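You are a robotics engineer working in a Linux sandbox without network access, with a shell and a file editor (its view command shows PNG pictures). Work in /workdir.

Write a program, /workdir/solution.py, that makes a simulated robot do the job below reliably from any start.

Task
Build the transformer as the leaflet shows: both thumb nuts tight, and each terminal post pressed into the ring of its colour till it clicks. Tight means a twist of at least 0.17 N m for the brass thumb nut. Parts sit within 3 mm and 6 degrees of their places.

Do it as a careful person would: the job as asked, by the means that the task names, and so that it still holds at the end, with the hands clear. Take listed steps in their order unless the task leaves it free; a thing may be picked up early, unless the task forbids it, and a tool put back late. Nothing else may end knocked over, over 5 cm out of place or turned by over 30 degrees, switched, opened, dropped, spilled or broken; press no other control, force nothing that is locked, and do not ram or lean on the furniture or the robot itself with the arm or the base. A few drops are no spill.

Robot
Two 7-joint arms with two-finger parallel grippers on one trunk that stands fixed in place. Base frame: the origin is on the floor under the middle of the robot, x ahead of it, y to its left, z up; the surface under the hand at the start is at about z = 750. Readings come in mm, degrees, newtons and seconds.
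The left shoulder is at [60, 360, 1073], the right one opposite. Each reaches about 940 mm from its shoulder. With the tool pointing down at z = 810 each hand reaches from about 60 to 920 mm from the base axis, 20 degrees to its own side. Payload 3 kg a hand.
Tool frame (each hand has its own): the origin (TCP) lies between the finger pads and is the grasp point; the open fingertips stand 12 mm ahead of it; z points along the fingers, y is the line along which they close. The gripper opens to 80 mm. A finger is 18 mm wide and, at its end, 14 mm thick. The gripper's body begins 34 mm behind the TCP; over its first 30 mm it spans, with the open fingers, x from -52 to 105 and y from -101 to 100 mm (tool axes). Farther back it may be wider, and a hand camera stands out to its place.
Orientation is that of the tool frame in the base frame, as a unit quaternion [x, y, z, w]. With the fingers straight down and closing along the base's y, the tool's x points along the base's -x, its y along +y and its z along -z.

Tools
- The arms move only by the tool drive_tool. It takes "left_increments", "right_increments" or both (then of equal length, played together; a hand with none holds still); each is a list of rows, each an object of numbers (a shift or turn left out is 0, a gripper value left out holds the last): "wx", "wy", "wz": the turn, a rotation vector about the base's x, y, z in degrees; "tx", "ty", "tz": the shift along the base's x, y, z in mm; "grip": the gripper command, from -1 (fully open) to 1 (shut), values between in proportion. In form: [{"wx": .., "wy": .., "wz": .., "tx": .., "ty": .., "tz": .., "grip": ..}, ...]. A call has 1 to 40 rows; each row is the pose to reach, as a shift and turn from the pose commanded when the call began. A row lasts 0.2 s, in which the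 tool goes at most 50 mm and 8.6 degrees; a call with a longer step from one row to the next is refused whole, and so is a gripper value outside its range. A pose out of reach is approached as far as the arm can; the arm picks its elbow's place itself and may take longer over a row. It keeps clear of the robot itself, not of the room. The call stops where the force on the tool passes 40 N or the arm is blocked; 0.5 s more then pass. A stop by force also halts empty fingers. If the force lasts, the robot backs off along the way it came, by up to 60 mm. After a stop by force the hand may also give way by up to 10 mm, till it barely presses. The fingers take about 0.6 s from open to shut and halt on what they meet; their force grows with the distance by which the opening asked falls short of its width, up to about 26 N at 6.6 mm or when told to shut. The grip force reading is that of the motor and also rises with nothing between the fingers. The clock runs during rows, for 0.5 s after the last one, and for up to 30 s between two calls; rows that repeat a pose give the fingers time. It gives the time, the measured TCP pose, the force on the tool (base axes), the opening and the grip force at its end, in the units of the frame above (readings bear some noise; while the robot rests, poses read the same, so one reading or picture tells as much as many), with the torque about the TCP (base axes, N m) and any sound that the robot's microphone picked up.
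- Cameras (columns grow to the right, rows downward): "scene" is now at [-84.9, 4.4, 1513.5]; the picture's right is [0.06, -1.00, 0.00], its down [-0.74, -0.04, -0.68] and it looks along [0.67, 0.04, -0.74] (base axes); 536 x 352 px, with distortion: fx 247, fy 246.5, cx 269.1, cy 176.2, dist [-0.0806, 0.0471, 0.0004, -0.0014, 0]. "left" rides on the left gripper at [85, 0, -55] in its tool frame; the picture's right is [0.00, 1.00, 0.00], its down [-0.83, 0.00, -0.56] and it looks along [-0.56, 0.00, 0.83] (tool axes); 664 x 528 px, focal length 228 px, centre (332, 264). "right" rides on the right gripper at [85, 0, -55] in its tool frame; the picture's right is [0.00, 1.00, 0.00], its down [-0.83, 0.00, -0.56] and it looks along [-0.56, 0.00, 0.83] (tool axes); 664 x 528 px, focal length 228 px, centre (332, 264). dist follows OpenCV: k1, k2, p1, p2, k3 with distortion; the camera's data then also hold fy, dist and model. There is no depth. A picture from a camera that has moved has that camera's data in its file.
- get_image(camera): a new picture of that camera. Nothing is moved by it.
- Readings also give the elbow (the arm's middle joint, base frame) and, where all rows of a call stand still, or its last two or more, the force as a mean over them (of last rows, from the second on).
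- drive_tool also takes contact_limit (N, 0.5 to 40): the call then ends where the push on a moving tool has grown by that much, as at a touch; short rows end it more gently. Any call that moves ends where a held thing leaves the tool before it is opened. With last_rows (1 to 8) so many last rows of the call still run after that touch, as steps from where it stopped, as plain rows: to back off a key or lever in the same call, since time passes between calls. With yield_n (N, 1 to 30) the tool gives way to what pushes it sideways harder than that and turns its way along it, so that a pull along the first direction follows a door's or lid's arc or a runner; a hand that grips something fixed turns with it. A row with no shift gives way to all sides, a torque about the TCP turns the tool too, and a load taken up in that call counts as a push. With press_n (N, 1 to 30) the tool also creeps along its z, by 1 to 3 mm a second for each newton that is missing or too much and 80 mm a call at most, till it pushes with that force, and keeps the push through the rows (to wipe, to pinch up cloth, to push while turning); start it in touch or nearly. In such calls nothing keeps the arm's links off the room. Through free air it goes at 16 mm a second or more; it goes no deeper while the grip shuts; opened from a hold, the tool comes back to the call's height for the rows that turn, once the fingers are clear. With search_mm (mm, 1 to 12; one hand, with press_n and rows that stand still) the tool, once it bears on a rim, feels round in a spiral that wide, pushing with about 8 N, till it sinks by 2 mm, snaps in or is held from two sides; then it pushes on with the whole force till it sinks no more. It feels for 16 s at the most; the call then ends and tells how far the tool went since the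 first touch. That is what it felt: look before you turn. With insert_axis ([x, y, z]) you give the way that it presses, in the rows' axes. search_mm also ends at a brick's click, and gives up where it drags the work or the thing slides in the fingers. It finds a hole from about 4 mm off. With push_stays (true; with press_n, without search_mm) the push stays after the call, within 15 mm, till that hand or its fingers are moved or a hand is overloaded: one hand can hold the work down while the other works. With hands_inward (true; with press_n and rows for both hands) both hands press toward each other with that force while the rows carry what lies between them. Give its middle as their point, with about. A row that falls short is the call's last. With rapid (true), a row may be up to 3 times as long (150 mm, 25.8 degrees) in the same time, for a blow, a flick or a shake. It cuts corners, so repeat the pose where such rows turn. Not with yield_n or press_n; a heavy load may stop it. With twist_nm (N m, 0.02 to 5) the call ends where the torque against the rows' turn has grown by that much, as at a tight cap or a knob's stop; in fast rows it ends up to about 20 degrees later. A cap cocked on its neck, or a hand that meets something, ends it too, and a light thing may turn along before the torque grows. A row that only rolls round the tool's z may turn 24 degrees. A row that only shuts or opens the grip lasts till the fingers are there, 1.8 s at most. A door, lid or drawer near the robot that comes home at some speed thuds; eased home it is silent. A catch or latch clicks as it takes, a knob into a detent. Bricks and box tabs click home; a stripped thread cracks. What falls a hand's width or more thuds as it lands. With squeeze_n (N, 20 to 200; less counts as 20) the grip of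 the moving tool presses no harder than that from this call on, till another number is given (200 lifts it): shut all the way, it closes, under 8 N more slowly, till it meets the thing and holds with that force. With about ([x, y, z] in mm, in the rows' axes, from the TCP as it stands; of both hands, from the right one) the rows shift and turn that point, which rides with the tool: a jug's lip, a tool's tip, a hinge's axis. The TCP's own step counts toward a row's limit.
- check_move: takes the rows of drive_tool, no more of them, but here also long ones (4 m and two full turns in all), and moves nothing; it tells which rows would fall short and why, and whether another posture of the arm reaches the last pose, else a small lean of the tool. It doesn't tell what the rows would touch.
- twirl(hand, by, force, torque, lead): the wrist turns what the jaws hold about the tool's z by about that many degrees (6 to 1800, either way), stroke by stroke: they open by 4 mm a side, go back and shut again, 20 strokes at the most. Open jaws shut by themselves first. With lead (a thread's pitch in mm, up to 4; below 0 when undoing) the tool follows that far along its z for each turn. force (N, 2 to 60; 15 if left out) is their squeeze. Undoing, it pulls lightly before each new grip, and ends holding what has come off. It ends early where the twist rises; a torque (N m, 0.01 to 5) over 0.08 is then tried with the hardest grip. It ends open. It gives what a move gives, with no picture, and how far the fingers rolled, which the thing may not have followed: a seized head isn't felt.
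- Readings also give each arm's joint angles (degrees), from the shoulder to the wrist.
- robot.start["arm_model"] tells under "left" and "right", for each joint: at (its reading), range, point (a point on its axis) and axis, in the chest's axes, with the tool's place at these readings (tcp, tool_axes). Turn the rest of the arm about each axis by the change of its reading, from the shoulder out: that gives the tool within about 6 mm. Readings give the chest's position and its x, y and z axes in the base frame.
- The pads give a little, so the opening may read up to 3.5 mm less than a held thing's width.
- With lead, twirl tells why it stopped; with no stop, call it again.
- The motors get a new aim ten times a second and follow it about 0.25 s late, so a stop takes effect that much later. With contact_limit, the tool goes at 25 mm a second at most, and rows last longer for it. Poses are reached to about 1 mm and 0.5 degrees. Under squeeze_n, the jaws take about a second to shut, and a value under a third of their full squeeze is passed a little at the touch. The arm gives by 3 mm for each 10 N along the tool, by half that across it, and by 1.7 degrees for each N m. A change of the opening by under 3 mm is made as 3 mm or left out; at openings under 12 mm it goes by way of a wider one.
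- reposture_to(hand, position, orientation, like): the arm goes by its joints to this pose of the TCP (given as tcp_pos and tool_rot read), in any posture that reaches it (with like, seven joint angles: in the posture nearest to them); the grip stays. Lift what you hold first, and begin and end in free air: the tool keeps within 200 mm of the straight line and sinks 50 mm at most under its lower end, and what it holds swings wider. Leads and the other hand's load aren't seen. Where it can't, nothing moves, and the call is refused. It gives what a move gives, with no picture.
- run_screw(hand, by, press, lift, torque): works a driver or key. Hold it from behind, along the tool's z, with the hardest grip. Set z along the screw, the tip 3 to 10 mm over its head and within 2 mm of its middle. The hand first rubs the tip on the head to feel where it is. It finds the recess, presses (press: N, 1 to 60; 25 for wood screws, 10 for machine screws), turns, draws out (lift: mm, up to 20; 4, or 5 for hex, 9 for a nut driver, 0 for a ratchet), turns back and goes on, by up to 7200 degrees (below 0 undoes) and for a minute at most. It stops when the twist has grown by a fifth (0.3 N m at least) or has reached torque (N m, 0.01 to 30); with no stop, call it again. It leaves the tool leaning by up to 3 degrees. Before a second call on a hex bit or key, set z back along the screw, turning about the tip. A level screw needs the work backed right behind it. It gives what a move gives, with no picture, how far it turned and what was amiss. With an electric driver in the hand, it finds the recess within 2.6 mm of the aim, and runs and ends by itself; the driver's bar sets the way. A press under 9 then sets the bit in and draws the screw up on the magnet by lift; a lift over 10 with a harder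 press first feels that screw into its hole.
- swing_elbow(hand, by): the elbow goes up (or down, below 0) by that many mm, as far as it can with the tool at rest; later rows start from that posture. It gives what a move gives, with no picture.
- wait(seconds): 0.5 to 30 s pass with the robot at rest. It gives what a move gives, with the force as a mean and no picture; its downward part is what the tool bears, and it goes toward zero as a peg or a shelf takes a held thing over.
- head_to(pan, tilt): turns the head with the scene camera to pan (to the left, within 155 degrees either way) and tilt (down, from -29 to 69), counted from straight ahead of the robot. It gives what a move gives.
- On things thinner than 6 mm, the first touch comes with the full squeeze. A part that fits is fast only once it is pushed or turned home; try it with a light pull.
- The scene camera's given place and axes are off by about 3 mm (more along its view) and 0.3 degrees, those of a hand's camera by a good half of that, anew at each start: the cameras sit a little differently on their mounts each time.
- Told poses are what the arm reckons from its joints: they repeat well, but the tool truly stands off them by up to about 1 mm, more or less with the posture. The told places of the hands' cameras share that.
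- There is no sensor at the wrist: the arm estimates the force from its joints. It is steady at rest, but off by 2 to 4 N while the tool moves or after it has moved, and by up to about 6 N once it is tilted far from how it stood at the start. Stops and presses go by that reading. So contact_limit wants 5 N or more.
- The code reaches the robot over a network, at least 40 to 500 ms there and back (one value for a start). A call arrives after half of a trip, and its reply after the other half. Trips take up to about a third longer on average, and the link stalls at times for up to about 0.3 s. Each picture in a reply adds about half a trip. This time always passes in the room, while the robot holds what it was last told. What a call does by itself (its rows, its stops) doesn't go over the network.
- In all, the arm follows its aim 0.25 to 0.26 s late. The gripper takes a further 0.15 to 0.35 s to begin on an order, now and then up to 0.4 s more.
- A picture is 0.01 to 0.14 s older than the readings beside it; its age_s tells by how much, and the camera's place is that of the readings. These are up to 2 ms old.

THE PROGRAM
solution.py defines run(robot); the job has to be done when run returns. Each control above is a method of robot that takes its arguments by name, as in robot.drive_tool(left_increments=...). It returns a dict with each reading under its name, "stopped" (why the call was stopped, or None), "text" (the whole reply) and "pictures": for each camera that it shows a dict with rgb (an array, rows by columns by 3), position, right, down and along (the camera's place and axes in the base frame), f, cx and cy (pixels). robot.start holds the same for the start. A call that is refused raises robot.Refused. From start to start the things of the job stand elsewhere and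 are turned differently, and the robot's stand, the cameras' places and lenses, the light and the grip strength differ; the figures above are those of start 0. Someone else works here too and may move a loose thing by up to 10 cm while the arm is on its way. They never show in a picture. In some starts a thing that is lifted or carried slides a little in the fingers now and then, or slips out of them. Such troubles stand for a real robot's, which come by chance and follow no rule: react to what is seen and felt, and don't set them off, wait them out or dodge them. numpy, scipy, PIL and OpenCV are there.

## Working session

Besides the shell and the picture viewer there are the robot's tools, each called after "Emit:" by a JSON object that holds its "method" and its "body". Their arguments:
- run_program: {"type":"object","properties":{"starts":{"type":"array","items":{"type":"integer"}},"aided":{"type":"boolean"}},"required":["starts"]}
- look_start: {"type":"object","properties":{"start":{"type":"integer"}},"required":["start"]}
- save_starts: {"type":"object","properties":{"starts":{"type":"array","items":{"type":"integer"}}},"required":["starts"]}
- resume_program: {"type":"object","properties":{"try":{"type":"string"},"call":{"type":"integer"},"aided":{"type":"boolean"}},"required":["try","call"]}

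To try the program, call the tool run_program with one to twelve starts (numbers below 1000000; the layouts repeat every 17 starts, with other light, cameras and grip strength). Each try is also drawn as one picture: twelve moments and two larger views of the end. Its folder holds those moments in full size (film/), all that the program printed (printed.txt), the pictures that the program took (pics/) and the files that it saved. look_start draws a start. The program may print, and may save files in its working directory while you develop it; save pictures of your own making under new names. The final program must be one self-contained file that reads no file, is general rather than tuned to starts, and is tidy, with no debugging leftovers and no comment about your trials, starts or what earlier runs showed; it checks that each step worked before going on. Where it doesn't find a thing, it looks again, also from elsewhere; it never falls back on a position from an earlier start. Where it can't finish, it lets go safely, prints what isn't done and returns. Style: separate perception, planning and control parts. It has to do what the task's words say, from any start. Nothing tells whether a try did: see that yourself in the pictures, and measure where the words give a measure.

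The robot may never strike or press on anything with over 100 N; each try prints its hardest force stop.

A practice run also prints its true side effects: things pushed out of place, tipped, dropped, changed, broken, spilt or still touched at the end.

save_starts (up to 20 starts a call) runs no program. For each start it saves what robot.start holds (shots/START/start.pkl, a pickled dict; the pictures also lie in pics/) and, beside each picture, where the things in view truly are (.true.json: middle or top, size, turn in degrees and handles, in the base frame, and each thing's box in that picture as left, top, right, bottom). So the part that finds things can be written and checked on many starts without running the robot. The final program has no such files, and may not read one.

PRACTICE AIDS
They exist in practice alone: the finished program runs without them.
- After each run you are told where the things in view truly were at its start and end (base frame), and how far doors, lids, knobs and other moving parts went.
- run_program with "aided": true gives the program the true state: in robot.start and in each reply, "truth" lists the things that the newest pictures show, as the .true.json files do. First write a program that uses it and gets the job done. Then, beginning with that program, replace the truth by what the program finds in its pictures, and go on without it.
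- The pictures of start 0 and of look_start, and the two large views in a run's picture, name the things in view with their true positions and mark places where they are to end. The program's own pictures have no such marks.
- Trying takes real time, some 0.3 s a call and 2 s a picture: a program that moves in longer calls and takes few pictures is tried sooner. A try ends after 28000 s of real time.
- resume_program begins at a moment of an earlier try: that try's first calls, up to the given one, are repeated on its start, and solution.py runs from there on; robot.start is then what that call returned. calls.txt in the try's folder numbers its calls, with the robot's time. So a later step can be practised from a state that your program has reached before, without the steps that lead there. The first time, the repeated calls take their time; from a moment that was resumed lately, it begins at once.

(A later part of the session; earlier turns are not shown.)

```bash
cd /workdir && cat src/g_body* 
```

```text
# ----------------------------------------------------------------------------
# Planning: what the arm reaches and what the hand clears
# ----------------------------------------------------------------------------

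UPPER_ARM, FOREARM, FOREARM_KINK, WRIST_OFFSET, HAND_LENGTH = 326.6, 392.8, 12.1, 88.0, 207.2
FULL_OPENING, PAD_MIDDLE, FINGERTIP, PALM = 80.0, 3.5, 12.0, 34.0


def square_to(vector, axis):
    vector = vector - axis * (vector @ axis)
    return vector / max(norm(vector), 1e-9)


class Posture:
    """How an arm (side 1: left, -1: right) stands, elbow up, with its tool at a pose."""

    def __init__(self, side, tool):
        self.shoulder = shoulder = np.array([60.0, side * 360.0, 1073.0])
        axis = tool[:3, 2]
        self.wrist = flange = tool[:3, 3] - HAND_LENGTH * axis
        for _ in range(4):
            self.stretch = norm(self.wrist - shoulder)
            along = (self.wrist - shoulder) / self.stretch
            cosine = (self.stretch ** 2 + FOREARM ** 2 - UPPER_ARM ** 2) / (2 * self.stretch * FOREARM)
            rise = np.arccos(min(cosine, 1.0)) + np.radians(FOREARM_KINK)
            back = square_to(UP, along) * np.sin(rise) - along * np.cos(rise)
            offset = square_to(back, axis)
            self.wrist = flange + WRIST_OFFSET * offset
        self.bend = angle_between(back, -axis)
        self.crossing = -side * flange[1]
        self.roll = wrap(side * heading(offset @ tool[:3, :3]) + 45) - 45
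        self.yaw = 180 + heading(flange - shoulder) + side * self.roll

    def swivel(self, elbow):
        """By how many degrees an elbow has swung aside from straight up."""
        along = (self.wrist - self.shoulder) / norm(self.wrist - self.shoulder)
        return angle_between(square_to(elbow - self.shoulder, along), square_to(UP, along))

    @property
    def strain(self):
        """0 well within the arm's range, rising toward its limits and infinite beyond."""
        rooms = np.array([(714 - self.stretch) / 35, (self.stretch - 280) / 50, self.bend / 37,
                          (118 - self.roll) / 20, (self.roll + 205) / 60, (300 - self.crossing) / 150])
        return np.inf if rooms.min() < 0 else float(25 * np.sum(np.maximum(1 - rooms, 0) ** 2))


def solid(xs, ys, zs, margin, pitch=0.0):
    """A box in tool axes, as its frame, its half sizes and the room that it wants."""
    corners = box_corners(xs, ys, zs)
    return pose(corners.mean(axis=0), turn("y", pitch)), np.ptp(corners, axis=0) / 2, margin


@functools.lru_cache(None)
def hand_solids(opening):
    """Six boxes for the body, camera and wrist, then three for each finger."""
    solids = [solid((-20, 20), (-95, 95), (-44, -PALM), 2.5), solid((-22, 22), (-102, 102), (-112, -42), 4),
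              solid((-52, -20), (-19, 19), (-85, -44), 3), solid((79, 106), (-14, 14), (-80, -54), 4, -34),
              solid((26, 89), (-12, 12), (-92, -80), 1, -23), solid((-48, 48), (-48, 48), (-270, -112), 12)]
    for side in (-1, 1):
        for near, far, zs in ((0, 14, (-6, FINGERTIP)), (2, 21, (-20, -6)), (4, 28, (-PALM, -20))):
            solids.append(solid((-9, 9), (side * (opening / 2 + near), side * (opening / 2 + far)), zs, 1.2))
    frames, halves, margins = map(np.array, zip(*solids))
    corners = np.array([apply(frame, half * box_corners(*[(-1, 1)] * 3)) for frame, half in zip(frames, halves)])
    return frames, halves, margins, corners


def clearances(tool, opening, wrist, points):
    """The spare room (mm) between the hand and these points, and between it and the bench."""
    frames, halves, margins, corners = hand_solids(round(opening))
    lowest = apply(tool, corners)[..., 2].min(axis=1) - TABLE
    bench = min(lowest[:6].min() - 2, lowest[6:].min() + 2, wrist[2] - TABLE - 85)
    local = apply(inverse(tool), points)
    local = local[np.all(abs(local - (25, 0, -125)) < (120, 135, 170), axis=1)]
    outside = np.maximum(abs((local - frames[:, None, :3, 3]) @ frames[:, :3, :3]) - halves[:, None], 0)
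    hand = np.min(np.sqrt(np.min(np.sum(outside ** 2, axis=2), axis=1, initial=900)) - margins)
    return min(hand, np.sqrt(np.min(np.sum((points - wrist) ** 2, axis=1), initial=1e6)) - 85), bench


def gap_to(shape, frame, points):
    """How near these points come to the box round a shape; below 0, how deep they lie in it."""
    local = apply(inverse(frame), points)
    beyond = np.maximum(shape.corners.min(axis=0) - local, local - shape.corners.max(axis=0))
    return float(np.min(norm(np.maximum(beyond, 0), axis=1) + np.minimum(beyond.max(axis=1), 0), initial=1e3))


def surfaces(things):
    return np.vstack([np.zeros((0, 3))] + [apply(thing.frame, thing.kind.shape.surface) for thing in things])


def near(points, centre, radius):
    return points[np.sum((points[:, :2] - centre[:2]) ** 2, axis=1) < radius ** 2]


def pose_cost(side, tool, opening, points):
    """How awkward a pose is for an arm; infinite if it is out of reach or hits something."""
    posture = Posture(side, tool)
    strain = posture.strain
    if strain == np.inf:
        return np.inf
    room, bench = clearances(tool, opening, posture.wrist, points)
    return np.inf if min(room, bench) < 0 else strain + 0.6 * max(6 - room, 0) ** 2


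def sweep(side, start, end):
    """Poses from start to end, turning the way round that the wrist allows."""
    ends = []
    for tool in (start, end):
        yaw, roll, lean = Rotation.from_matrix(tool[:3, :3] @ turn("x", 180)).as_euler("ZXY", degrees=True)
        expected = Posture(side, tool).yaw
        ends.append(np.r_[tool[:3, 3], expected + wrap(yaw - expected), lean, roll])
    change = ends[1] - ends[0]
    count = int(max(norm(change[:2]) / 20, norm(change[3:]) / 4)) + 1
    return [pose(step[:3], hand_down(*step[3:])) for step in np.linspace(*ends, count + 1)[1:]]


def bare_detour(start, end, radius, points):
    """A spot to go by, so that a carried thing is over other things as little as may be."""
    spots = level_grid(np.arange(380.0, 800, 30), np.arange(-420.0, 421, 30), 0)[..., :2].reshape(-1, 2)
    spots = np.vstack([(start + end) / 2, spots])
    tree, costs = KDTree(points[:, :2]), 0
    for fixed in (start, end):
        way = spots[:, None] + np.linspace(0, 1, 24)[:, None] * (fixed - spots)[:, None]
        costs += norm(fixed - spots, axis=1) * (1 + 6 * np.mean(tree.query(way)[0] < radius + 12, axis=1))
    return spots[np.argmin(costs)]


def routes(side, start, end, opening, points, load=None):
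    """Ways that lead up from start, across and to above end, clear of the points; the best first.
    A load, (shape, hold), is carried low, and over the bare bench where there is a choice."""
    def in_reach(tool):
        posture = Posture(side, tool)
        return posture.stretch < 716 and posture.crossing < 300

    def at(tool, height):
        return raised(tool, height - tool[2, 3])

    def floor(tool):
        close = near(points, tool[:3, 3], 330)
        for height in np.arange(TABLE + 45, TABLE + 350, 15):
            lifted = at(tool, height)
            room, bench = clearances(lifted, opening, Posture(side, lifted).wrist, close)
            if load:
                room = min(room, gap_to(load[0], lifted @ load[1], close))
                bench = min(bench, apply(lifted @ load[1], load[0].corners)[:, 2].min() - TABLE)
            if room > 10 and bench > 30:
                return height
        return np.inf

    def upright(tool):
        return pose(tool[:3, 3], hand_down(180))

    near_by = pose((480, side * 200, start[2, 3]), hand_down(180))
    detours = [[], [near_by], [upright(start)], [upright(end)], [upright(start), near_by, upright(end)]]
    if load:
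        halfway = sweep(side, start, end)
        spot = bare_detour(start[:2, 3], end[:2, 3], min(load[0].radius, 40), points)
        detours.insert(0, [pose((*spot, start[2, 3]), halfway[len(halfway) // 2][:3, :3])])
    for detour in detours:
        stops = [start] + detour + [end]
        tools = [start] + [tool for one, other in zip(stops, stops[1:]) for tool in sweep(side, one, other)]
        heights = ndimage.maximum_filter1d([floor(tool) for tool in tools], 3)
        heights = np.minimum(np.maximum.accumulate(heights), np.maximum.accumulate(heights[::-1])[::-1])
        heights[[0, -1]] = np.maximum(heights[[0, -1]], (start[2, 3], end[2, 3]))
        steps = np.arange(len(tools))
        heights = np.max(heights - (30 if load else 12) * abs(steps - steps[:, None]), axis=1)
        if heights.max() < np.inf and all(in_reach(at(*stop)) for stop in zip(tools[1:], heights[1:])):
            way = [at(*stop) for stop in zip(tools, heights)]
            yield way[:-1:2] + way[-1:]
```

```bash
cd /workdir && cat src/h_plan*
```

```text
# ----------------------------------------------------------------------------
# Planning: the leaflet's steps, and how to get each part to its seat
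# ----------------------------------------------------------------------------

PAD_HEIGHTS = {COPPER_COIL: 21.0, TAPED_COIL: 15.0, YOKE: 10.5, SLEEVE: 11.5, NUT: 11.5}
POST_LEAN, POST_DEPTH = 50.0, 5.0
BALANCED, TOUCH_GAP, SLIDE_LENGTHS = 20.0, 4.0, range(0, 241, 15)


class Grip:
    """A way to take a thing as it lies. The hand's yaw is counted from the thing's own, and
    along is how far off its middle it is taken. A skew or roll of the hand is one that the
    thing follows as the jaws shut. Gap is the room on either side of it in the open jaws. Tool
    and laying are the tool's poses over the thing's base, to take it and to set it down."""

    def __init__(self, kind, rest, yaw, lean=0.0, skew=0.0, roll=0.0, along=0.0, gap=7.0):
        corners = apply(rest.pose, kind.shape.corners)
        jaws = direction(yaw + 90)
        across = corners @ jaws
        self.yaw, self.lean, self.skew, self.roll, self.along, self.gap = yaw, lean, skew, roll, along, gap
        self.width = float(np.ptp(across))
        square, rotation = hand_down(yaw, lean), hand_down(yaw + skew, lean, roll)
        between_pads = np.clip(corners, (-25, -25, 0), (25, 25, rest.top))
        self.opening = min(2 * gap + np.ptp(between_pads @ rotation[:, 1]), FULL_OPENING)
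        lowest = 1.5 + abs(rotation[2]) @ (9, (self.opening / 2 + 14), FINGERTIP - PAD_MIDDLE)
        height = max(lowest, PAD_HEIGHTS.get(kind, 0) * rest.upright)
        pads = jaws * (across.max() + across.min()) / 2 + (along, 0, height)
        self.tool = pose(pads - PAD_MIDDLE * rotation[:, 2], rotation)
        self.laying = pose(pads - PAD_MIDDLE * square[:, 2], square)
        self.hold = inverse(self.laying) @ rest.pose
        self.bite = rest.top - height + abs(rotation[2]) @ (9, -self.width / 2, FINGERTIP - PAD_MIDDLE)
        self.cost = (abs(lean) * (0.5 if lean > 0 else 0.25) + 0.6 * abs(skew) + 2 * abs(roll) + 0.7 * (7 - gap) ** 2
                     + 0.5 * min(abs(along), BALANCED))

    def on(self, thing):
        return thing.base @ self.tool

    def slides(self, base, bearing):
        """The ways to slide a long thing at a bearing from its length, as lists of (tool, base)."""
        for swing in (0, -15, 15, -35, 35):
            spots = [base @ flat(*(self.along, 0, 0) + np.sign(self.along) * length * direction(bearing), swing * min(length / 75, 1))
                     for length in SLIDE_LENGTHS]
            yield 0.2 * abs(swing), [(spot @ flat(-self.along, 0, 0, 0) @ self.tool,
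                                      spot @ flat(0, 0, 0, self.skew) @ flat(-self.along, 0, 0, 0)) for spot in spots]


class Touch:
    """A way to slide a long thing where there is no room for the jaws: the shut fingertips bear
    on its top and draw it along, and its far end trails behind them."""

    def __init__(self, rest, yaw, lean, along):
        rotation = hand_down(yaw, lean)
        self.along, self.opening, self.cost = along, 0.0, 45 + 0.25 * abs(lean) - 0.3 * abs(along)
        tip = (9 * np.sign(lean) * (abs(lean) > 10), 0, FINGERTIP)
        self.tool = pose((along, 0, rest.top + TOUCH_GAP) - rotation @ tip, rotation)

    def on(self, thing):
        base = thing.base
        top = near(surfaces([thing]), apply(base, (self.along, 0, 0)), 18)[:, 2].max()
        return raised(base @ self.tool, top - base[2, 3] - thing.rest.top)

    def slides(self, base, bearing):
        way, trail = np.sign(self.along) * direction(bearing), []
        if abs(bearing) < 90 and way @ self.tool[:3, 2] < 0.06:
            for length in SLIDE_LENGTHS:
                lag = 2 * np.degrees(np.arctan(np.tan(np.radians(bearing / 2)) * np.exp(-length / (abs(self.along) + 80))))
                trail.append((base @ shifted(self.tool, length * way),
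                              base @ flat(*(self.along, 0, 0) + length * way, bearing - lag) @ flat(-self.along, 0, 0, 0)))
            yield 0, trail


@functools.lru_cache(None)
def fitting_grips(kind, rest):
    """The grips from which a thing can go straight to its seat."""
    if kind in POSTS.values():
        return [] if rest.level else [Grip(kind, rest, 180, -POST_LEAN)]
    if not rest.upright:
        return []
    yaws = range(0, 360, {1: 15, 90: 90}.get(rest.period, 180))
    return [Grip(kind, rest, yaw, along=along, gap=gap) for yaw in yaws for gap in (7, 4, 2)
            for along in ((0, -10, 10) if kind in (YOKE, BOARD) else (0,))]


@functools.lru_cache(None)
def moving_grips(kind, rest):
    """All grips by which a thing can be lifted or dragged."""
    if kind in (YOKE, BOARD):
        yaws, skews, alongs = (0, 180), (0, -10, 10), (0, -BALANCED, BALANCED, -60, 60, -78, 78)
    else:
        yaws, skews, alongs = (range(0, 360, 15), (0,), (0,)) if rest.period == 1 else (range(0, 360, 90), (0, -15, 15, -28, 28), (0,))
    ways = itertools.product(yaws, (0, -15, 15, -30, 28, -42, -50), skews, (0, -6, 6, -12, 12), alongs, (7, 3))
    grips = [grip for grip in (Grip(kind, rest, *way) for way in ways) if grip.bite > 4]
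    if kind in POSTS.values() and not rest.level:
        grips = [grip for grip in grips if grip.yaw % 180 == 0 or abs(grip.skew) < 20 and not grip.roll]
        for grip in grips:
            grip.cost += 40 * (grip.yaw % 180 != 0)
    return grips


@functools.lru_cache(None)
def touches(rest):
    return [Touch(rest, *way) for way in itertools.product(range(0, 360, 20), (0, -10, -20, 15, -32, -45), (-79, 79, -60, 60, -35, 35))]


def misturned(kind, frame):
    """By how many degrees a thing would have to be tipped before a fitting grip can take it."""
    tilt = angle_between(frame[:3, 2], UP)
    return abs(tilt - 90) if kind in POSTS.values() else tilt if kind is NUT else min(tilt, 180 - tilt)


@functools.lru_cache(None)
def tipping_grips(kind, rest):
    """The grips that take a thing with the hand leant one way, to set it down with the hand
    leant the other way, so that it comes to lie on its next side."""
    grips = []
    for yaw, leans in itertools.product(range(0, 360, 15 if rest.period == 1 else 90), ((-50, 28), (28, -50))):
        grip = Grip(kind, rest, yaw, leans[0])
        tool = pose(rotation=hand_down(yaw, leans[1]))
        corners = apply(tool @ grip.hold, kind.shape.corners)
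        if grip.bite > 4 and misturned(kind, tool @ grip.hold) < misturned(kind, rest.pose) - 60:
            lowest = min(corners[:, 2].min(), apply(tool, hand_solids(round(grip.opening))[3])[..., 2].min() - 2.5)
            grip.laying = shifted(tool, -np.r_[corners.mean(axis=0)[:2], lowest])
            grips.append(grip)
    return grips


class Seat:
    """Where a part belongs, in the axes of the core (for a post: of the board), and the
    height at which it meets the limb, rod or hole that guides it there."""

    def __init__(self, kind, x, height, entry):
        self.kind, self.x, self.height, self.entry = kind, x, height, entry
        self.on_limb, self.on_board = entry == LIMB_TOP, kind in POSTS.values()
        self.part = self.side = None
        self.firm = self.snug = self.tight = False

    def __str__(self):
        if self.on_board or not self.x:
            return f"the {self.kind.name}"
        return f"the {'left' if self.x < 0 else 'right'} {self.kind.name} at {self.height:.0f} mm"

    @property
    def filled(self):
        return self.part is not None and self.part.seat is not None

    def lowest(self, hold):
        """How far down the hand takes the part before it lets go."""
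        if self.on_board:
            return self.entry - POST_DEPTH
        return max(self.height, LIMB_TOP + 3.5 - PALM - hold[2, 3]) if self.on_limb else self.height

    def tool(self, support, hold, yaw, height):
        return support @ flat(self.x, 0, height, yaw) @ inverse(hold)

    def yaws(self, hold):
        """The turns of the part at which the hand may put it on."""
        if self.on_limb:
            return [yaw for yaw in range(0, 360, 90) if self.tool(np.eye(4), hold, yaw, 0)[0, 0] * self.x > 0.9 * LIMB_X]
        return {YOKE: (0, 180), BOARD: (0,)}.get(self.kind, range(0, 360, 15))

    def pressing(self, support, yaw, above):
        """The pose at which the fingertips are this far above the part when it is home."""
        return support @ pose((self.x, 0, self.height + self.kind.height + FINGERTIP + above), hand_down(yaw))


def leaflet_seats():
    """Steps 2 to 9 of the leaflet, in their order."""
    seats, height = [], 28.0
    for kind, xs, entry in ([(kind, (-LIMB_X, LIMB_X), LIMB_TOP) for kind in (SPACER, COPPER_COIL, SPACER, TAPED_COIL)]
                            + [(YOKE, (0,), ROD_TOP), (SLEEVE, (-ROD_X, ROD_X), ROD_TOP),
                               (BOARD, (0,), ROD_TOP), (NUT, (-ROD_X, ROD_X), ROD_TOP)]):
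        seats += [Seat(kind, x, height, entry) for x in xs]
        height = LIMB_TOP if kind is TAPED_COIL else height + kind.height
    return seats


class Plan:
    """One arm takes a thing by a grip, and then does one of three things: puts it on its
    seat, sets it down at `spot`, or drags it through the poses `trail`."""

    def __init__(self, cost, side, thing, grip, spot=None, trail=None):
        self.cost, self.side, self.thing, self.grip = cost, side, thing, grip
        self.spot, self.trail = spot, trail


def cheapest(plans):
    return min((plan for plan in plans if plan and plan.cost < np.inf), key=lambda plan: plan.cost, default=None)


class Planner:
    """Plans for one thing and one seat, with all else standing where it is."""

    def __init__(self, world, thing, seat, ignored=()):
        self.world, self.thing, self.seat = world, thing, seat
        self.points = world.obstacles([thing, *ignored])
        self.seatings = {}

    def picks(self, thing, grips, limit=np.inf):
        """The plans to pick a thing up that work, best first."""
        plans, points = [], np.vstack([near(self.points, thing.middle, 400), surfaces([thing])])
        for grip in sorted(grips, key=lambda grip: grip.cost):
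            if len(plans) >= limit and grip.cost > sorted(plan.cost for plan in plans)[limit - 1]:
                break
            tool = grip.on(thing)
            for side in (1, -1):
                cost = pose_cost(side, tool, grip.opening, points)
                if cost < np.inf and Posture(side, raised(tool, 80)).stretch < 716:
                    plans.append(Plan(cost + grip.cost + self.world.wariness(side, tool), side, thing, grip))
        return sorted(plans, key=lambda plan: plan.cost)

    def seating(self, side, hold, width):
        """The cost of the best way for this arm to seat the part so held, and its turn."""
        seat, support = self.seat, self.world.support(self.seat)
        points = near(self.points, support[:3, 3], 400)

        def cost(yaw):
            tool = seat.tool(support, hold, yaw, seat.lowest(hold))
            if Posture(side, raised(tool, 90)).stretch > 716:
                return np.inf
            ease = abs(Posture(side, tool).roll + 20) / 6 if seat.kind in (SLEEVE, NUT) else 0
            return pose_cost(side, tool, width + 7, points[:0] if seat.on_limb else points) + ease + self.world.wariness(side, tool)

        return min(((cost(yaw), yaw) for yaw in seat.yaws(hold)), default=(np.inf, None))

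    def pressing(self):
        """The arm and the yaw of its hand that suit best to press the part home."""
        seat, support = self.seat, self.world.support(self.seat)

        def cost(way):
            tool = seat.pressing(support, way[1], seat.entry - seat.height + 35)
            return min(Posture(way[0], tool).strain, 200) + self.world.wariness(way[0], tool) + 10 * (way[0] != seat.side)

        return min(itertools.product((1, -1), [180 * (seat.x < 0)] if seat.on_limb else [0, 180]), key=cost)

    def direct(self, thing):
        plans = self.picks(thing, fitting_grips(thing.kind, thing.rest))
        for plan in plans:
            key = plan.side, plan.grip.yaw * (thing.rest.period > 1), plan.grip.along
            if key not in self.seatings:
                self.seatings[key] = self.seating(plan.side, plan.grip.hold, plan.grip.width)
            plan.cost += self.seatings[key][0]
        return cheapest(plans)

    def spots(self, side, grip, avoid=()):
        """(cost, base) of free spots where this arm can set the thing down, roomiest first."""
        thing, bench = self.thing, self.world.bench
        grid = level_grid(np.arange(390.0, 640, 25), np.arange(-425.0, 426, 25), TABLE).reshape(-1, 3)
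        standing = np.vstack([self.points[::3]] + list(avoid))
        room = np.minimum(KDTree(standing[:, :2]).query(grid[:, :2])[0], [bench.room_at(point) for point in grid])
        room -= thing.kind.shape.radius * (0.6 if thing.kind in (YOKE, BOARD) else 1)
        costs = (0.5 * np.maximum(75 - room, 0) + 0.02 * norm(grid - thing.middle, axis=1)
                 + 0.04 * norm(grid - self.world.core.middle, axis=1))
        taken = []
        for index in np.argsort(costs):
            if room[index] < 15 or any(norm(grid[index] - other) < 55 for other in taken):
                continue
            taken.append(grid[index])
            points = near(standing, grid[index], 400), near(self.points, grid[index], 400)
            for yaw in range(0, 360, 15):
                base = flat(*grid[index], yaw)
                if gap_to(thing.kind.shape, base @ thing.rest.pose, points[0]) > 12:
                    cost = pose_cost(side, base @ grip.laying, grip.opening, points[1])
                    if cost < np.inf:
                        yield costs[index] + cost, base
            yield None

    def free_spot(self, side, grip):
        """The nearest good spot to put the thing out of the hand; else where it was taken from."""
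        spots = filter(None, itertools.islice(self.spots(side, grip), 120))
        return min(spots, key=lambda spot: spot[0], default=(0, self.thing.base))[1]

    def onward(self, thing):
        """The best next pick of a thing: the one for its seat, or one that tips it over."""
        if misturned(thing.kind, thing.rest.pose) < 45:
            return self.direct(thing)
        return cheapest(self.picks(thing, tipping_grips(thing.kind, thing.rest), 1))

    def transfer(self, grips, rate, avoid=()):
        """Set the thing down at a free spot. rate(thing) gives the cost of what is then left to do."""
        thing = self.thing
        for pick in self.picks(thing, grips, 3)[:3]:
            best, tried = None, 0
            for spot in self.spots(pick.side, pick.grip, avoid):
                if spot is None:
                    tried += 1
                    if tried >= 25 or tried >= 3 and best:
                        break
                elif not best or pick.cost + spot[0] + 40 < best.cost:
                    cost = pick.cost + spot[0] + 40 + rate(thing.at(spot[1]))
                    best = cheapest([best, Plan(cost, pick.side, thing, pick.grip, spot=spot[1])])
            if best:
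                return best
        return None

    def lifting_grips(self, off_middle=BALANCED):
        return [grip for grip in moving_grips(self.thing.kind, self.thing.rest) if abs(grip.along) <= off_middle]

    def trails(self, thing, bearings):
        """The plans that slide a long thing by one of its ends, in a line at one of these
        bearings from its length, as far as each can go."""
        points, lying = near(self.points, thing.middle, 600), inverse(thing.base) @ thing.frame
        least_gap = min(5.0, gap_to(thing.kind.shape, thing.frame, points) - 0.5)

        def works(pick, tool, base):
            return (gap_to(thing.kind.shape, base @ lying, points) >= least_gap
                    and pose_cost(pick.side, tool, pick.grip.opening, points) < np.inf)

        choices = [moving_grips(thing.kind, thing.rest)] + [touches(thing.rest)] * int(thing.base[2, 3] < TABLE + 6)
        for grips, end in itertools.product(choices, (1, -1)):
            picks = self.picks(thing, [grip for grip in grips if grip.along * end > BALANCED], 4)
            for pick, bearing in itertools.product({pick.side: pick for pick in picks[::-1]}.values(), bearings):
                for cost, trail in pick.grip.slides(thing.base, bearing):
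                    trail = list(itertools.takewhile(lambda stop: works(pick, *stop), trail))
                    yield Plan(pick.cost + cost + 0.1 * abs(wrap(bearing, 180)) + 60, pick.side, thing, pick.grip, trail=trail)

    def drag(self, thing):
        """Slide a long thing till its middle can be got at."""
        balanced = [grip for grip in moving_grips(thing.kind, thing.rest)
                    if abs(grip.along) <= BALANCED and grip.gap > 5 and grip.cost < 24 and not grip.skew]
        best = None
        for plan in sorted(self.trails(thing, range(-60, 61, 15)), key=lambda plan: plan.cost):
            for count in range(len(plan.trail), 2, -3):
                if best and plan.cost + count > best.cost:
                    continue
                after = cheapest(self.picks(thing.at(plan.trail[count - 1][1]), balanced, 1))
                if not after:
                    break
                best = cheapest([best, Plan(plan.cost + count + after.cost, plan.side, thing, plan.grip, trail=plan.trail[:count])])
        return best

    def shove(self):
        """Push a long thing by one end, so that it can then be dragged by the other."""
        thing, openings = self.thing, []
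        grips = [grip for grip in moving_grips(thing.kind, thing.rest) if grip.gap > 5 and not grip.skew]
        for plan in self.trails(thing, range(120, 241, 20)):
            if len(plan.trail) > 1:
                other_end = [grip for grip in grips if grip.along * np.sign(plan.grip.along) < -70]
                after = cheapest(self.picks(thing.at(plan.trail[-1][1]), other_end, 1))
                if after:
                    openings.append((plan.cost + after.cost, plan))
        plans = (plan for _, plan in sorted(openings, key=lambda opening: opening[0])[:5])
        return next((plan for plan in plans if self.drag(thing.at(plan.trail[-1][1]))), None)

    def best(self):
        def onward_cost(moved):
            return getattr(self.onward(moved), "cost", np.inf)

        thing, plan = self.thing, None
        if misturned(thing.kind, thing.rest.pose) >= 45:
            plan = self.transfer(tipping_grips(thing.kind, thing.rest), lambda moved: 0)
        elif not thing.perched:
            plan = self.direct(thing)
        if not plan or plan.spot is None and plan.cost > 45:
            plan = cheapest([plan, self.transfer(self.lifting_grips(), onward_cost)])
        if not plan and thing.kind in (YOKE, BOARD):
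            plan = self.drag(thing) or self.shove()
        if not plan and thing.kind is BOARD:
            plan = self.transfer(self.lifting_grips(60), onward_cost)
        return plan


def make_room(world, thing, seat, movable):
    """The plan that sets aside one of the movable things that keep this thing from its seat."""
    wish = Planner(world, thing, seat, movable).best()
    if not wish:
        return None
    trail = wish.trail or [(wish.grip.on(thing), thing.base)]
    swept = [apply(tool, hand_solids(round(wish.grip.opening))[3].reshape(-1, 3)) for tool, _ in trail]
    swept += [surfaces([thing.at(base)]) for _, base in trail]

    def room_from(other):
        points = surfaces([other])
        return min(min(clearances(tool, wish.grip.opening, Posture(wish.side, tool).wrist, points)[0],
                       gap_to(thing.kind.shape, base @ thing.rest.pose, points) - 5) for tool, base in trail)

    planners = (Planner(world, other, seat) for other in sorted(movable, key=room_from) if room_from(other) < 18)
    return next(filter(None, (planner.transfer(planner.lifting_grips(), lambda moved: 0, swept) for planner in planners)), None)


def next_move(world, things, seat):
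    """The plan that brings one of these things nearer to the seat. Where other parts lie
    in the way of all, it is the plan that sets one of those aside, a small one if that will do."""
    plan = cheapest(Planner(world, thing, seat).direct(thing) for thing in things if not thing.perched)
    if not plan or plan.cost > 45:
        plan = cheapest(Planner(world, thing, seat).best() for thing in things)
    for spared, thing in itertools.product(((RACK, YOKE, BOARD), (RACK,)), things):
        plan = plan or make_room(world, thing, seat, [other for other in world.loose() if other is not thing and other.kind not in spared])
    return plan
```

```bash
cd /workdir && cat src/m_arm* src/n_hand*
```

```text
# ----------------------------------------------------------------------------
# Control: one arm
# ----------------------------------------------------------------------------

ROW_KEYS = ("tx", "ty", "tz", "wx", "wy", "wz")
TOUCH = 14.0


class Trouble(Exception):
    """A step did not work; the message says what was seen or felt."""


class Lost(Trouble):
    """A thing is not where it was."""

    def __init__(self, thing):
        super().__init__(f"the {thing.kind.name} is not where it was")
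        self.thing = thing


class NoWay(Trouble):
    """An arm cannot get to a pose."""

    def __init__(self, name, target):
        super().__init__(f"the {name} arm has no clear way")
        self.target = target


def between(start, end, share):
    swing = to_rotvec(end[:3, :3] @ start[:3, :3].T)
    return pose(start[:3, 3] + share * (end[:3, 3] - start[:3, 3]), from_rotvec(share * swing) @ start[:3, :3])


def subdivide(start, waypoints, step, swing):
    poses = []
    for end in waypoints:
        length, angle = distance(start, end)
        count = max(1, int(np.ceil(max(length / step, angle / swing) - 1e-6)))
        poses += [between(start, end, (k + 1) / count) for k in range(count)]
        start = end
    return poses


class Arm:
    """Moves one arm to poses of the base frame and keeps its newest readings."""

    def __init__(self, robot, name):
        self.robot, self.name = robot, name
        self.side = 1 if name == "left" else -1
        self.mount, self.wood, self.clicked = CAMERA_MOUNT, None, False
        self._read(robot.start)
        self.aim = self.tool

    def _read(self, reply):
        def reading(key):
            return reply[f"{self.name}_{key}"]
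        self.reply = reply
        self.tool = pose(reading("tcp_pos"), Rotation.from_quat(reading("tool_rot")).as_matrix())
        self.elbow, self.joints = np.array(reading("elbow"), float), np.array(reading("joint angles"), float)
        self.opening = float(reading("opening"))
        self.clicked |= bool(re.search("heard:.*(snap|click)", reply.get("text", "")))

    def _rows(self, poses, opening=None):
        rows, swing = [], np.zeros(3)
        for target in poses:
            short_way = to_rotvec(target[:3, :3] @ self.aim[:3, :3].T)
            swing = min(short_way, short_way * (1 - 360 / max(norm(short_way), 1e-9)), key=lambda way: norm(way - swing))
            rows.append(dict(zip(ROW_KEYS, map(float, np.r_[target[:3, 3] - self.aim[:3, 3], swing]))))
            if opening is not None:
                rows[-1]["grip"] = float(np.clip(1 - 2 * opening / FULL_OPENING, -1, 1))
        return {f"{self.name}_increments": rows}

    def drive(self, poses, opening=None, **options):
        """One call with these poses as its rows. Returns why it was stopped, or None."""
        self._read(self.robot.drive_tool(**self._rows(poses, opening), **options))
        stopped = self.reply["stopped"]
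        if stopped and "row's line" in stopped:
            self.aim = min(subdivide(self.aim, poses, 0.1, 0.5), key=lambda p: sum(distance(p, self.tool)))
        else:
            self.aim = self.tool if stopped or "press_n" in options else poses[-1]
        return stopped

    def move(self, *waypoints, opening=None, step=40.0, swing=8.0, **options):
        """Go through the waypoints in straight lines. Returns why it was stopped, or None."""
        poses = subdivide(self.aim, waypoints, step, swing)
        while poses:
            count = sum(1 for _ in itertools.takewhile(lambda p: distance(p, self.aim)[1] < 170, poses[:40]))
            stopped = self.drive(poses[:count], opening, **options)
            if stopped:
                return stopped
            poses = poses[count:]
        return None

    def go_through(self, *waypoints, **options):
        """As move, where nothing is expected in the way."""
        stopped = self.move(*waypoints, **options)
        if stopped:
            raise Trouble(f"the {self.name} arm was stopped: {stopped}")
        length, angle = distance(self.tool, self.aim)
        if length > 10 or angle > 4:
            raise Trouble(f"the {self.name} arm fell short by {length:.0f} mm and {angle:.0f} degrees")

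    def reaches(self, poses):
        """Whether the arm could go through these poses from where it stands."""
        poses = poses[::-1][::len(poses) // 40 + 1][::-1]
        return "short" not in self.robot.check_move(**self._rows(poses))["text"]

    def feel_to(self, target, step=5.0):
        """Go slowly toward a pose. Returns False if it met something twice on the way."""
        return any(not self.move(target, step=step, contact_limit=TOUCH) for _ in range(2))

    def settle(self, target, tolerance):
        """Come down on a pose and make up for what the sticking joints leave undone.
        Returns the offset of the aim that holds the tool there."""
        offset = error = np.zeros(3)
        for attempt in range(4):
            offset = offset - 0.7 * error
            if attempt:
                self.go_through(shifted(raised(target, 6), offset))
            arrived = self.feel_to(shifted(target, offset))
            error = self.tool[:3, 3] - target[:3, 3]
            if not arrived or norm(error) > 3:
                raise Trouble(f"the {self.name} hand met something {norm(error):.0f} mm short of its aim")
            if norm(error * (1, 1, 0.35)) < tolerance:
                break
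        return offset

    def press(self, force, rows=2, **options):
        """Creep straight down till the tool bears with this force."""
        self.drive([self.aim] * rows, press_n=force, insert_axis=[0, 0, -1], **options)

    def take_bearings(self):
        """In free air the tool stands where it is commanded; a push leaves the aim off from that."""
        if distance(self.aim, self.tool)[0] > 1.5:
            self.aim = pose(self.tool[:3, 3], self.aim[:3, :3])

    def twirl(self, degrees, **options):
        """Returns how far the fingers rolled, and why they stopped early or else None."""
        self._read(self.robot.twirl(hand=self.name, by=float(degrees), **options))
        self.aim = self.tool
        return float(re.search(r"fingers rolled: (-?[\d.]+)", self.reply["text"]).group(1)), self.reply["stopped"]

    def keep_elbow_up(self):
        if Posture(self.side, self.tool).swivel(self.elbow) > 35:
            self._read(self.robot.swing_elbow(hand=self.name, by=200))
            self.aim = self.tool

    def reposture(self, target, joints):
        """Go by the joints to a pose, in the posture nearest to these joint angles."""
        self._read(self.robot.reposture_to(hand=self.name, position=target[:3, 3].tolist(), like=joints.tolist(),
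                                           orientation=Rotation.from_matrix(target[:3, :3]).as_quat().tolist()))
        self.aim = self.tool

    def set_opening(self, opening):
        self.drive([self.aim], opening)

    def look(self):
        picture = self.robot.get_image(camera=self.name)["pictures"][self.name]
        return View(picture, self.opening, self.mount, self.wood)

    def calibrate(self):
        view = self.look()
        self.mount, self.wood = calibrate_camera(view)[0], view.wood


# ----------------------------------------------------------------------------
# Control: what a hand does with the parts
# ----------------------------------------------------------------------------

LOOK_HEIGHT, OVERVIEW_HEIGHT = 55.0, 960.0
THREAD_PITCH, FREE_TURNS, NUT_OPENING = 1.0, 5.2, 39.0
TIGHT = 0.17


class Hand(Arm):
    """An arm at work on the bench; it keeps the world up to date with what it sees."""

    def __init__(self, robot, name, world):
        super().__init__(robot, name)
        self.world = world
        self.held = self.hold = self.grip = None
        self.home, self.home_joints = pose((470, self.side * 520, 1070), hand_down(180)), self.joints

    def go(self, target, opening=None, beyond=None):
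        """Go up, across and down to a pose, clear of all that is known, so that the pose `beyond` is in reach next."""
        load, ends = self.held and (self.held.kind.shape, self.hold), [target] if beyond is None else [target, beyond]
        ways = routes(self.side, self.aim, target, max(self.opening, opening or 0), self.world.obstacles([self.held]), load)
        way = next((way for way in ways if self.reaches(way + ends)), None)
        if not way:
            raise NoWay(self.name, ends[-1])
        rise, descent = subdivide(self.aim, way[:1], 20, 8), subdivide(way[-1], [target], 20, 8)
        if opening is not None and way[0][2, 3] > self.aim[2, 3] + 1:
            self.go_through(*rise)
            rise = []
        self.go_through(*rise, *way[1:], *descent, opening=opening, step=45)
        self.keep_elbow_up()

    def park(self):
        if distance(self.aim, self.home)[0] > 5:
            try:
                self.go(self.home)
            except NoWay:
                self.untangle()
            self.take_bearings()

    def untangle(self):
        """Rise high above everything, and take up the posture that the arm had at home."""
        self.move(raised(self.aim, self.home[2, 3] - self.aim[2, 3]))
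        if self.tool[2, 3] < TABLE + 250:
            raise NoWay(self.name, self.home)
        self.reposture(self.home, self.home_joints)

    @property
    def dropped(self):
        return self.held is not None and self.opening < 2.5

    def look_over(self, point):
        """A view of a point from above and from the robot's side."""
        x, y = np.clip(point[:2] - (40, 0), (400, -600), (760, 500))
        self.go(pose((x, y, OVERVIEW_HEIGHT), hand_down(180)), FULL_OPENING)
        return self.look()

    def sight_core(self):
        """Take a view, and fit the core to it."""
        view = self.look()
        if self.held:
            self.check_hold(view)
        if not self.world.follow_core(view, [(self.held.kind.shape, view.tool @ self.hold)] if self.held else []):
            raise Lost(self.world.core)
        return view

    def reach_for(self, thing, grip):
        """Bring the open hand to a thing. Returns False, without touching it, if it lies elsewhere by now."""
        planned, lying, self.grip = grip.on(thing), (thing.rest, thing.perched), grip
        self.go(raised(planned, LOOK_HEIGHT), grip.opening, planned)
        view = self.look()
        if not (self.world.follow(thing, view, 30 + thing.kind.shape.radius) or self.world.follow(thing, view, 220)):
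            raise Lost(thing)
        target = grip.on(thing)
        if (thing.rest, thing.perched) != lying or max(distance(target, planned)) > 6:
            return False
        self.go_through(raised(target, 30), step=20)
        self.settle(target, 0.8)
        return True

    def take(self, thing):
        grip = self.grip
        error = (inverse(grip.on(thing)) @ self.tool)[:3, 3] * (1, 0, 1)
        self.set_opening(0)
        less, more = (0.45 * grip.width, 6) if thing.perched else (4.5, 2)
        if not grip.width - less < self.opening < grip.width + more:
            raise Trouble(f"the jaws read {self.opening:.0f} mm on the {thing.kind.name}")
        self.held, self.hold = thing, shifted(grip.hold, -error)

    def check_hold(self, view):
        hold, quality = hold_seen(self.held.kind, self.hold, view)
        if quality < 0.4:
            raise Trouble(f"the {self.held.kind.name} does not show in the jaws as it was taken")
        self.hold = hold

    def let_go(self, opening):
        """Open the jaws and rise to where the camera sees what they held."""
        self.held = None
        self.set_opening(opening)
        self.go_through(raised(self.aim, LOOK_HEIGHT), step=15)

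    def set_down(self, base):
        """Lower the held thing till it lies on the bench at this base, and let it go."""
        thing, tool = self.held, raised(base @ self.grip.laying, 0.5)
        self.go(raised(tool, 30))
        self.feel_to(tool)
        thing.frame = base @ thing.rest.pose
        self.let_go(self.grip.opening)
        if not self.world.follow(thing, self.look(), 60 + thing.kind.shape.radius):
            raise Lost(thing)

    def drag(self, thing, trail):
        """Slide a thing through a trail, in the jaws or under the fingertips."""
        options = {}
        if isinstance(self.grip, Touch):
            self.feel_to(raised(self.aim, -TOUCH_GAP), step=2)
            self.press(10)
            options = {"press_n": 10, "insert_axis": [0, 0, -1]}
        else:
            self.take(thing)
        offset = self.aim[:3, 3] - trail[0][0][:3, 3]
        stopped = self.move(*(shifted(tool, offset) for tool, _ in trail), step=8, swing=4, **options)
        thing.frame = min(trail, key=lambda stop: distance(stop[0], self.tool)[0])[1] @ thing.rest.pose
        self.let_go(self.grip.opening)
        self.take_bearings()
        if not self.world.follow(thing, self.look(), 60 + thing.kind.shape.radius):
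            raise Lost(thing)
        if stopped:
            raise Trouble(f"the {thing.kind.name} would not slide: {stopped}")

    def back_out(self):
        """After trouble: ease off, and rise clear of the work with what is still held."""
        self.move(self.tool)
        if self.dropped:
            self.held.lose(self.tool[:3, 3])
            self.held = None
        if self.grip and not self.held:
            self.set_opening(max(self.opening, self.grip.opening))
        self.move(raised(self.aim, np.clip(TABLE + 230 - self.tool[2, 3], 0, LOOK_HEIGHT)), step=10)
        self.take_bearings()

    def height_over(self, seat):
        """How high the held part is, counted as the seat's height is."""
        return (inverse(self.world.support(seat)) @ self.tool @ self.hold)[2, 3]

    def bring_over(self, seat, yaw):
        """Hold the part just over what guides it. Returns the tool pose for any height of it."""
        def tool(height):
            return seat.tool(self.world.support(seat), self.hold, yaw, height)

        lookout = tool(seat.entry + (65 if seat.on_board else 25))
        aside = 55 * np.sign(-lookout[0, 1]) * (seat.kind in (YOKE, BOARD))
        self.go(lookout @ pose((0, aside, 0)), beyond=tool(seat.lowest(self.hold)))
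        self.sight_core()
        self.go_through(tool(seat.entry + 16), step=15)
        offset = self.settle(tool(seat.entry + 4), 0.45)
        return lambda height: shifted(tool(height), offset)

    def leave_on(self, seat, yaw):
        self.world.build_in(self.held, seat, yaw)
        seat.side, seat.firm, seat.snug, seat.tight = self.side, seat.kind is NUT, False, False
        self.held = None

    def slip_on(self, seat, yaw):
        """Slide the held part down its limb or rods, and let it go."""
        tool = self.bring_over(seat, yaw)
        self.feel_to(tool(seat.entry - 11), step=1.5)
        if self.height_over(seat) > seat.entry - 6:
            self.press(8, search_mm=4)
            if self.height_over(seat) > seat.entry - 6:
                raise Trouble(f"the {seat.kind.name} does not go on")
        for _ in range(2):
            above = self.height_over(seat) - seat.lowest(self.hold)
            if above > 2.5:
                self.feel_to(raised(self.aim, -above))
        above = self.height_over(seat) - seat.height
        if above > 4 and seat.kind in (YOKE, BOARD):
            self.check_hold(self.look())
            self.move(tool(seat.entry + 4), step=2, swing=1)
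            raise Trouble(f"the {seat.kind.name} sticks {above:.0f} mm above its seat")
        self.leave_on(seat, yaw)
        self.let_go(self.grip.width + 9)
        if seat.on_limb:
            above = self.world.height_seen(seat, self.look())
        seat.firm = above is not None and above < 2.5

    def plug_in(self, seat, yaw):
        """Stand the held post in its socket, and let it go."""
        tool = self.bring_over(seat, yaw)
        self.clicked = False
        self.feel_to(tool(seat.lowest(self.hold)), step=1.5)
        if self.height_over(seat) > seat.entry - 2.5:
            self.press(8, search_mm=3)
            if self.height_over(seat) > seat.entry - 2.5:
                raise Trouble(f"the {seat.kind.name} does not find its socket")
        self.leave_on(seat, yaw)
        self.let_go(self.grip.width + 7)

    def press_home(self, seat, yaw):
        """Press a part down with the fingertips, astride of the limb or rod that it is on."""
        def tool(above):
            return seat.pressing(self.world.support(seat), yaw, above)

        travel = seat.entry - seat.height
        self.go(tool(travel + 35), 26 if seat.on_limb else 9 if seat.kind is SLEEVE else 0)
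        self.sight_core()
        offset = self.settle(tool(travel + 5), 0.8)
        self.feel_to(shifted(tool(-5), offset), step=2)
        if self.tool[2, 3] < tool(-3.5)[2, 3]:
            raise Lost(seat.part)
        self.press(26 if seat.on_board else 10, rows=10)
        if seat.on_board and not self.clicked:
            self.press(30, rows=10)
        above = self.tool[2, 3] - tool(0)[2, 3]
        self.move(raised(self.aim, travel + 45), step=15)
        self.take_bearings()
        if seat.on_limb:
            above = self.world.height_seen(seat, self.look())
            if above is None:
                raise Lost(seat.part)
        seat.firm = above < 2.5 and (self.clicked or not seat.on_board)
        if not seat.firm:
            raise Trouble(f"the {seat.kind.name} does not go home; it stands {above:.0f} mm high")

    def screw_on(self, seat, yaw):
        """Set the held nut on its rod and run it down till it nearly bears."""
        tool = self.bring_over(seat, yaw)
        self.feel_to(tool(seat.entry - 5), step=1.5)
        if self.height_over(seat) > seat.entry - 0.5:
            self.press(8, search_mm=3)
        self.leave_on(seat, yaw)
        self.run_down(seat, 360 * FREE_TURNS, 0.15)
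        self.let_go(NUT_OPENING)

    def run_down(self, seat, degrees, torque):
        """Turn a nut with a light grip, so far or till its twist reaches the torque."""
        while degrees > 30:
            rolled, stopped = self.twirl(min(degrees, 1800), force=15, torque=torque, lead=THREAD_PITCH)
            if stopped and "nothing" in stopped:
                raise Lost(seat.part)
            degrees = 0 if stopped else degrees - max(rolled, 90)

    def resists(self, seat, torque):
        """Whether the nut between the open jaws bears this twist."""
        self.move(self.aim @ flat(0, 0, 0, -15))
        self.set_opening(0)
        if self.opening < 18:
            raise Lost(seat.part)
        stopped = self.move(self.aim @ flat(0, 0, 0, 8), swing=1, twist_nm=torque)
        self.set_opening(NUT_OPENING)
        return "torque" in (stopped or "")

    def tighten(self, seat, hold, yaw, fully):
        """Turn a nut till it just bears, or fully: till the hardest grip slips on it and it
        has stood the test of its twist twice running."""
        def tool():
            return seat.tool(self.world.support(seat), hold, yaw, seat.height + 0.5)

        self.go(raised(tool(), LOOK_HEIGHT), NUT_OPENING)
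        self.sight_core()
        self.go_through(raised(tool(), 22), step=15)
        self.settle(tool(), 0.6)
        if fully:
            tests = []
            while tests[-2:] != [True, True]:
                if len(tests) == 12:
                    raise Trouble("the nut does not come tight")
                self.twirl(180, force=60, torque=0.6)
                tests.append(self.resists(seat, TIGHT))
        else:
            self.run_down(seat, 900, 0.07)
        seat.snug, seat.tight = True, fully
        self.let_go(NUT_OPENING)
```

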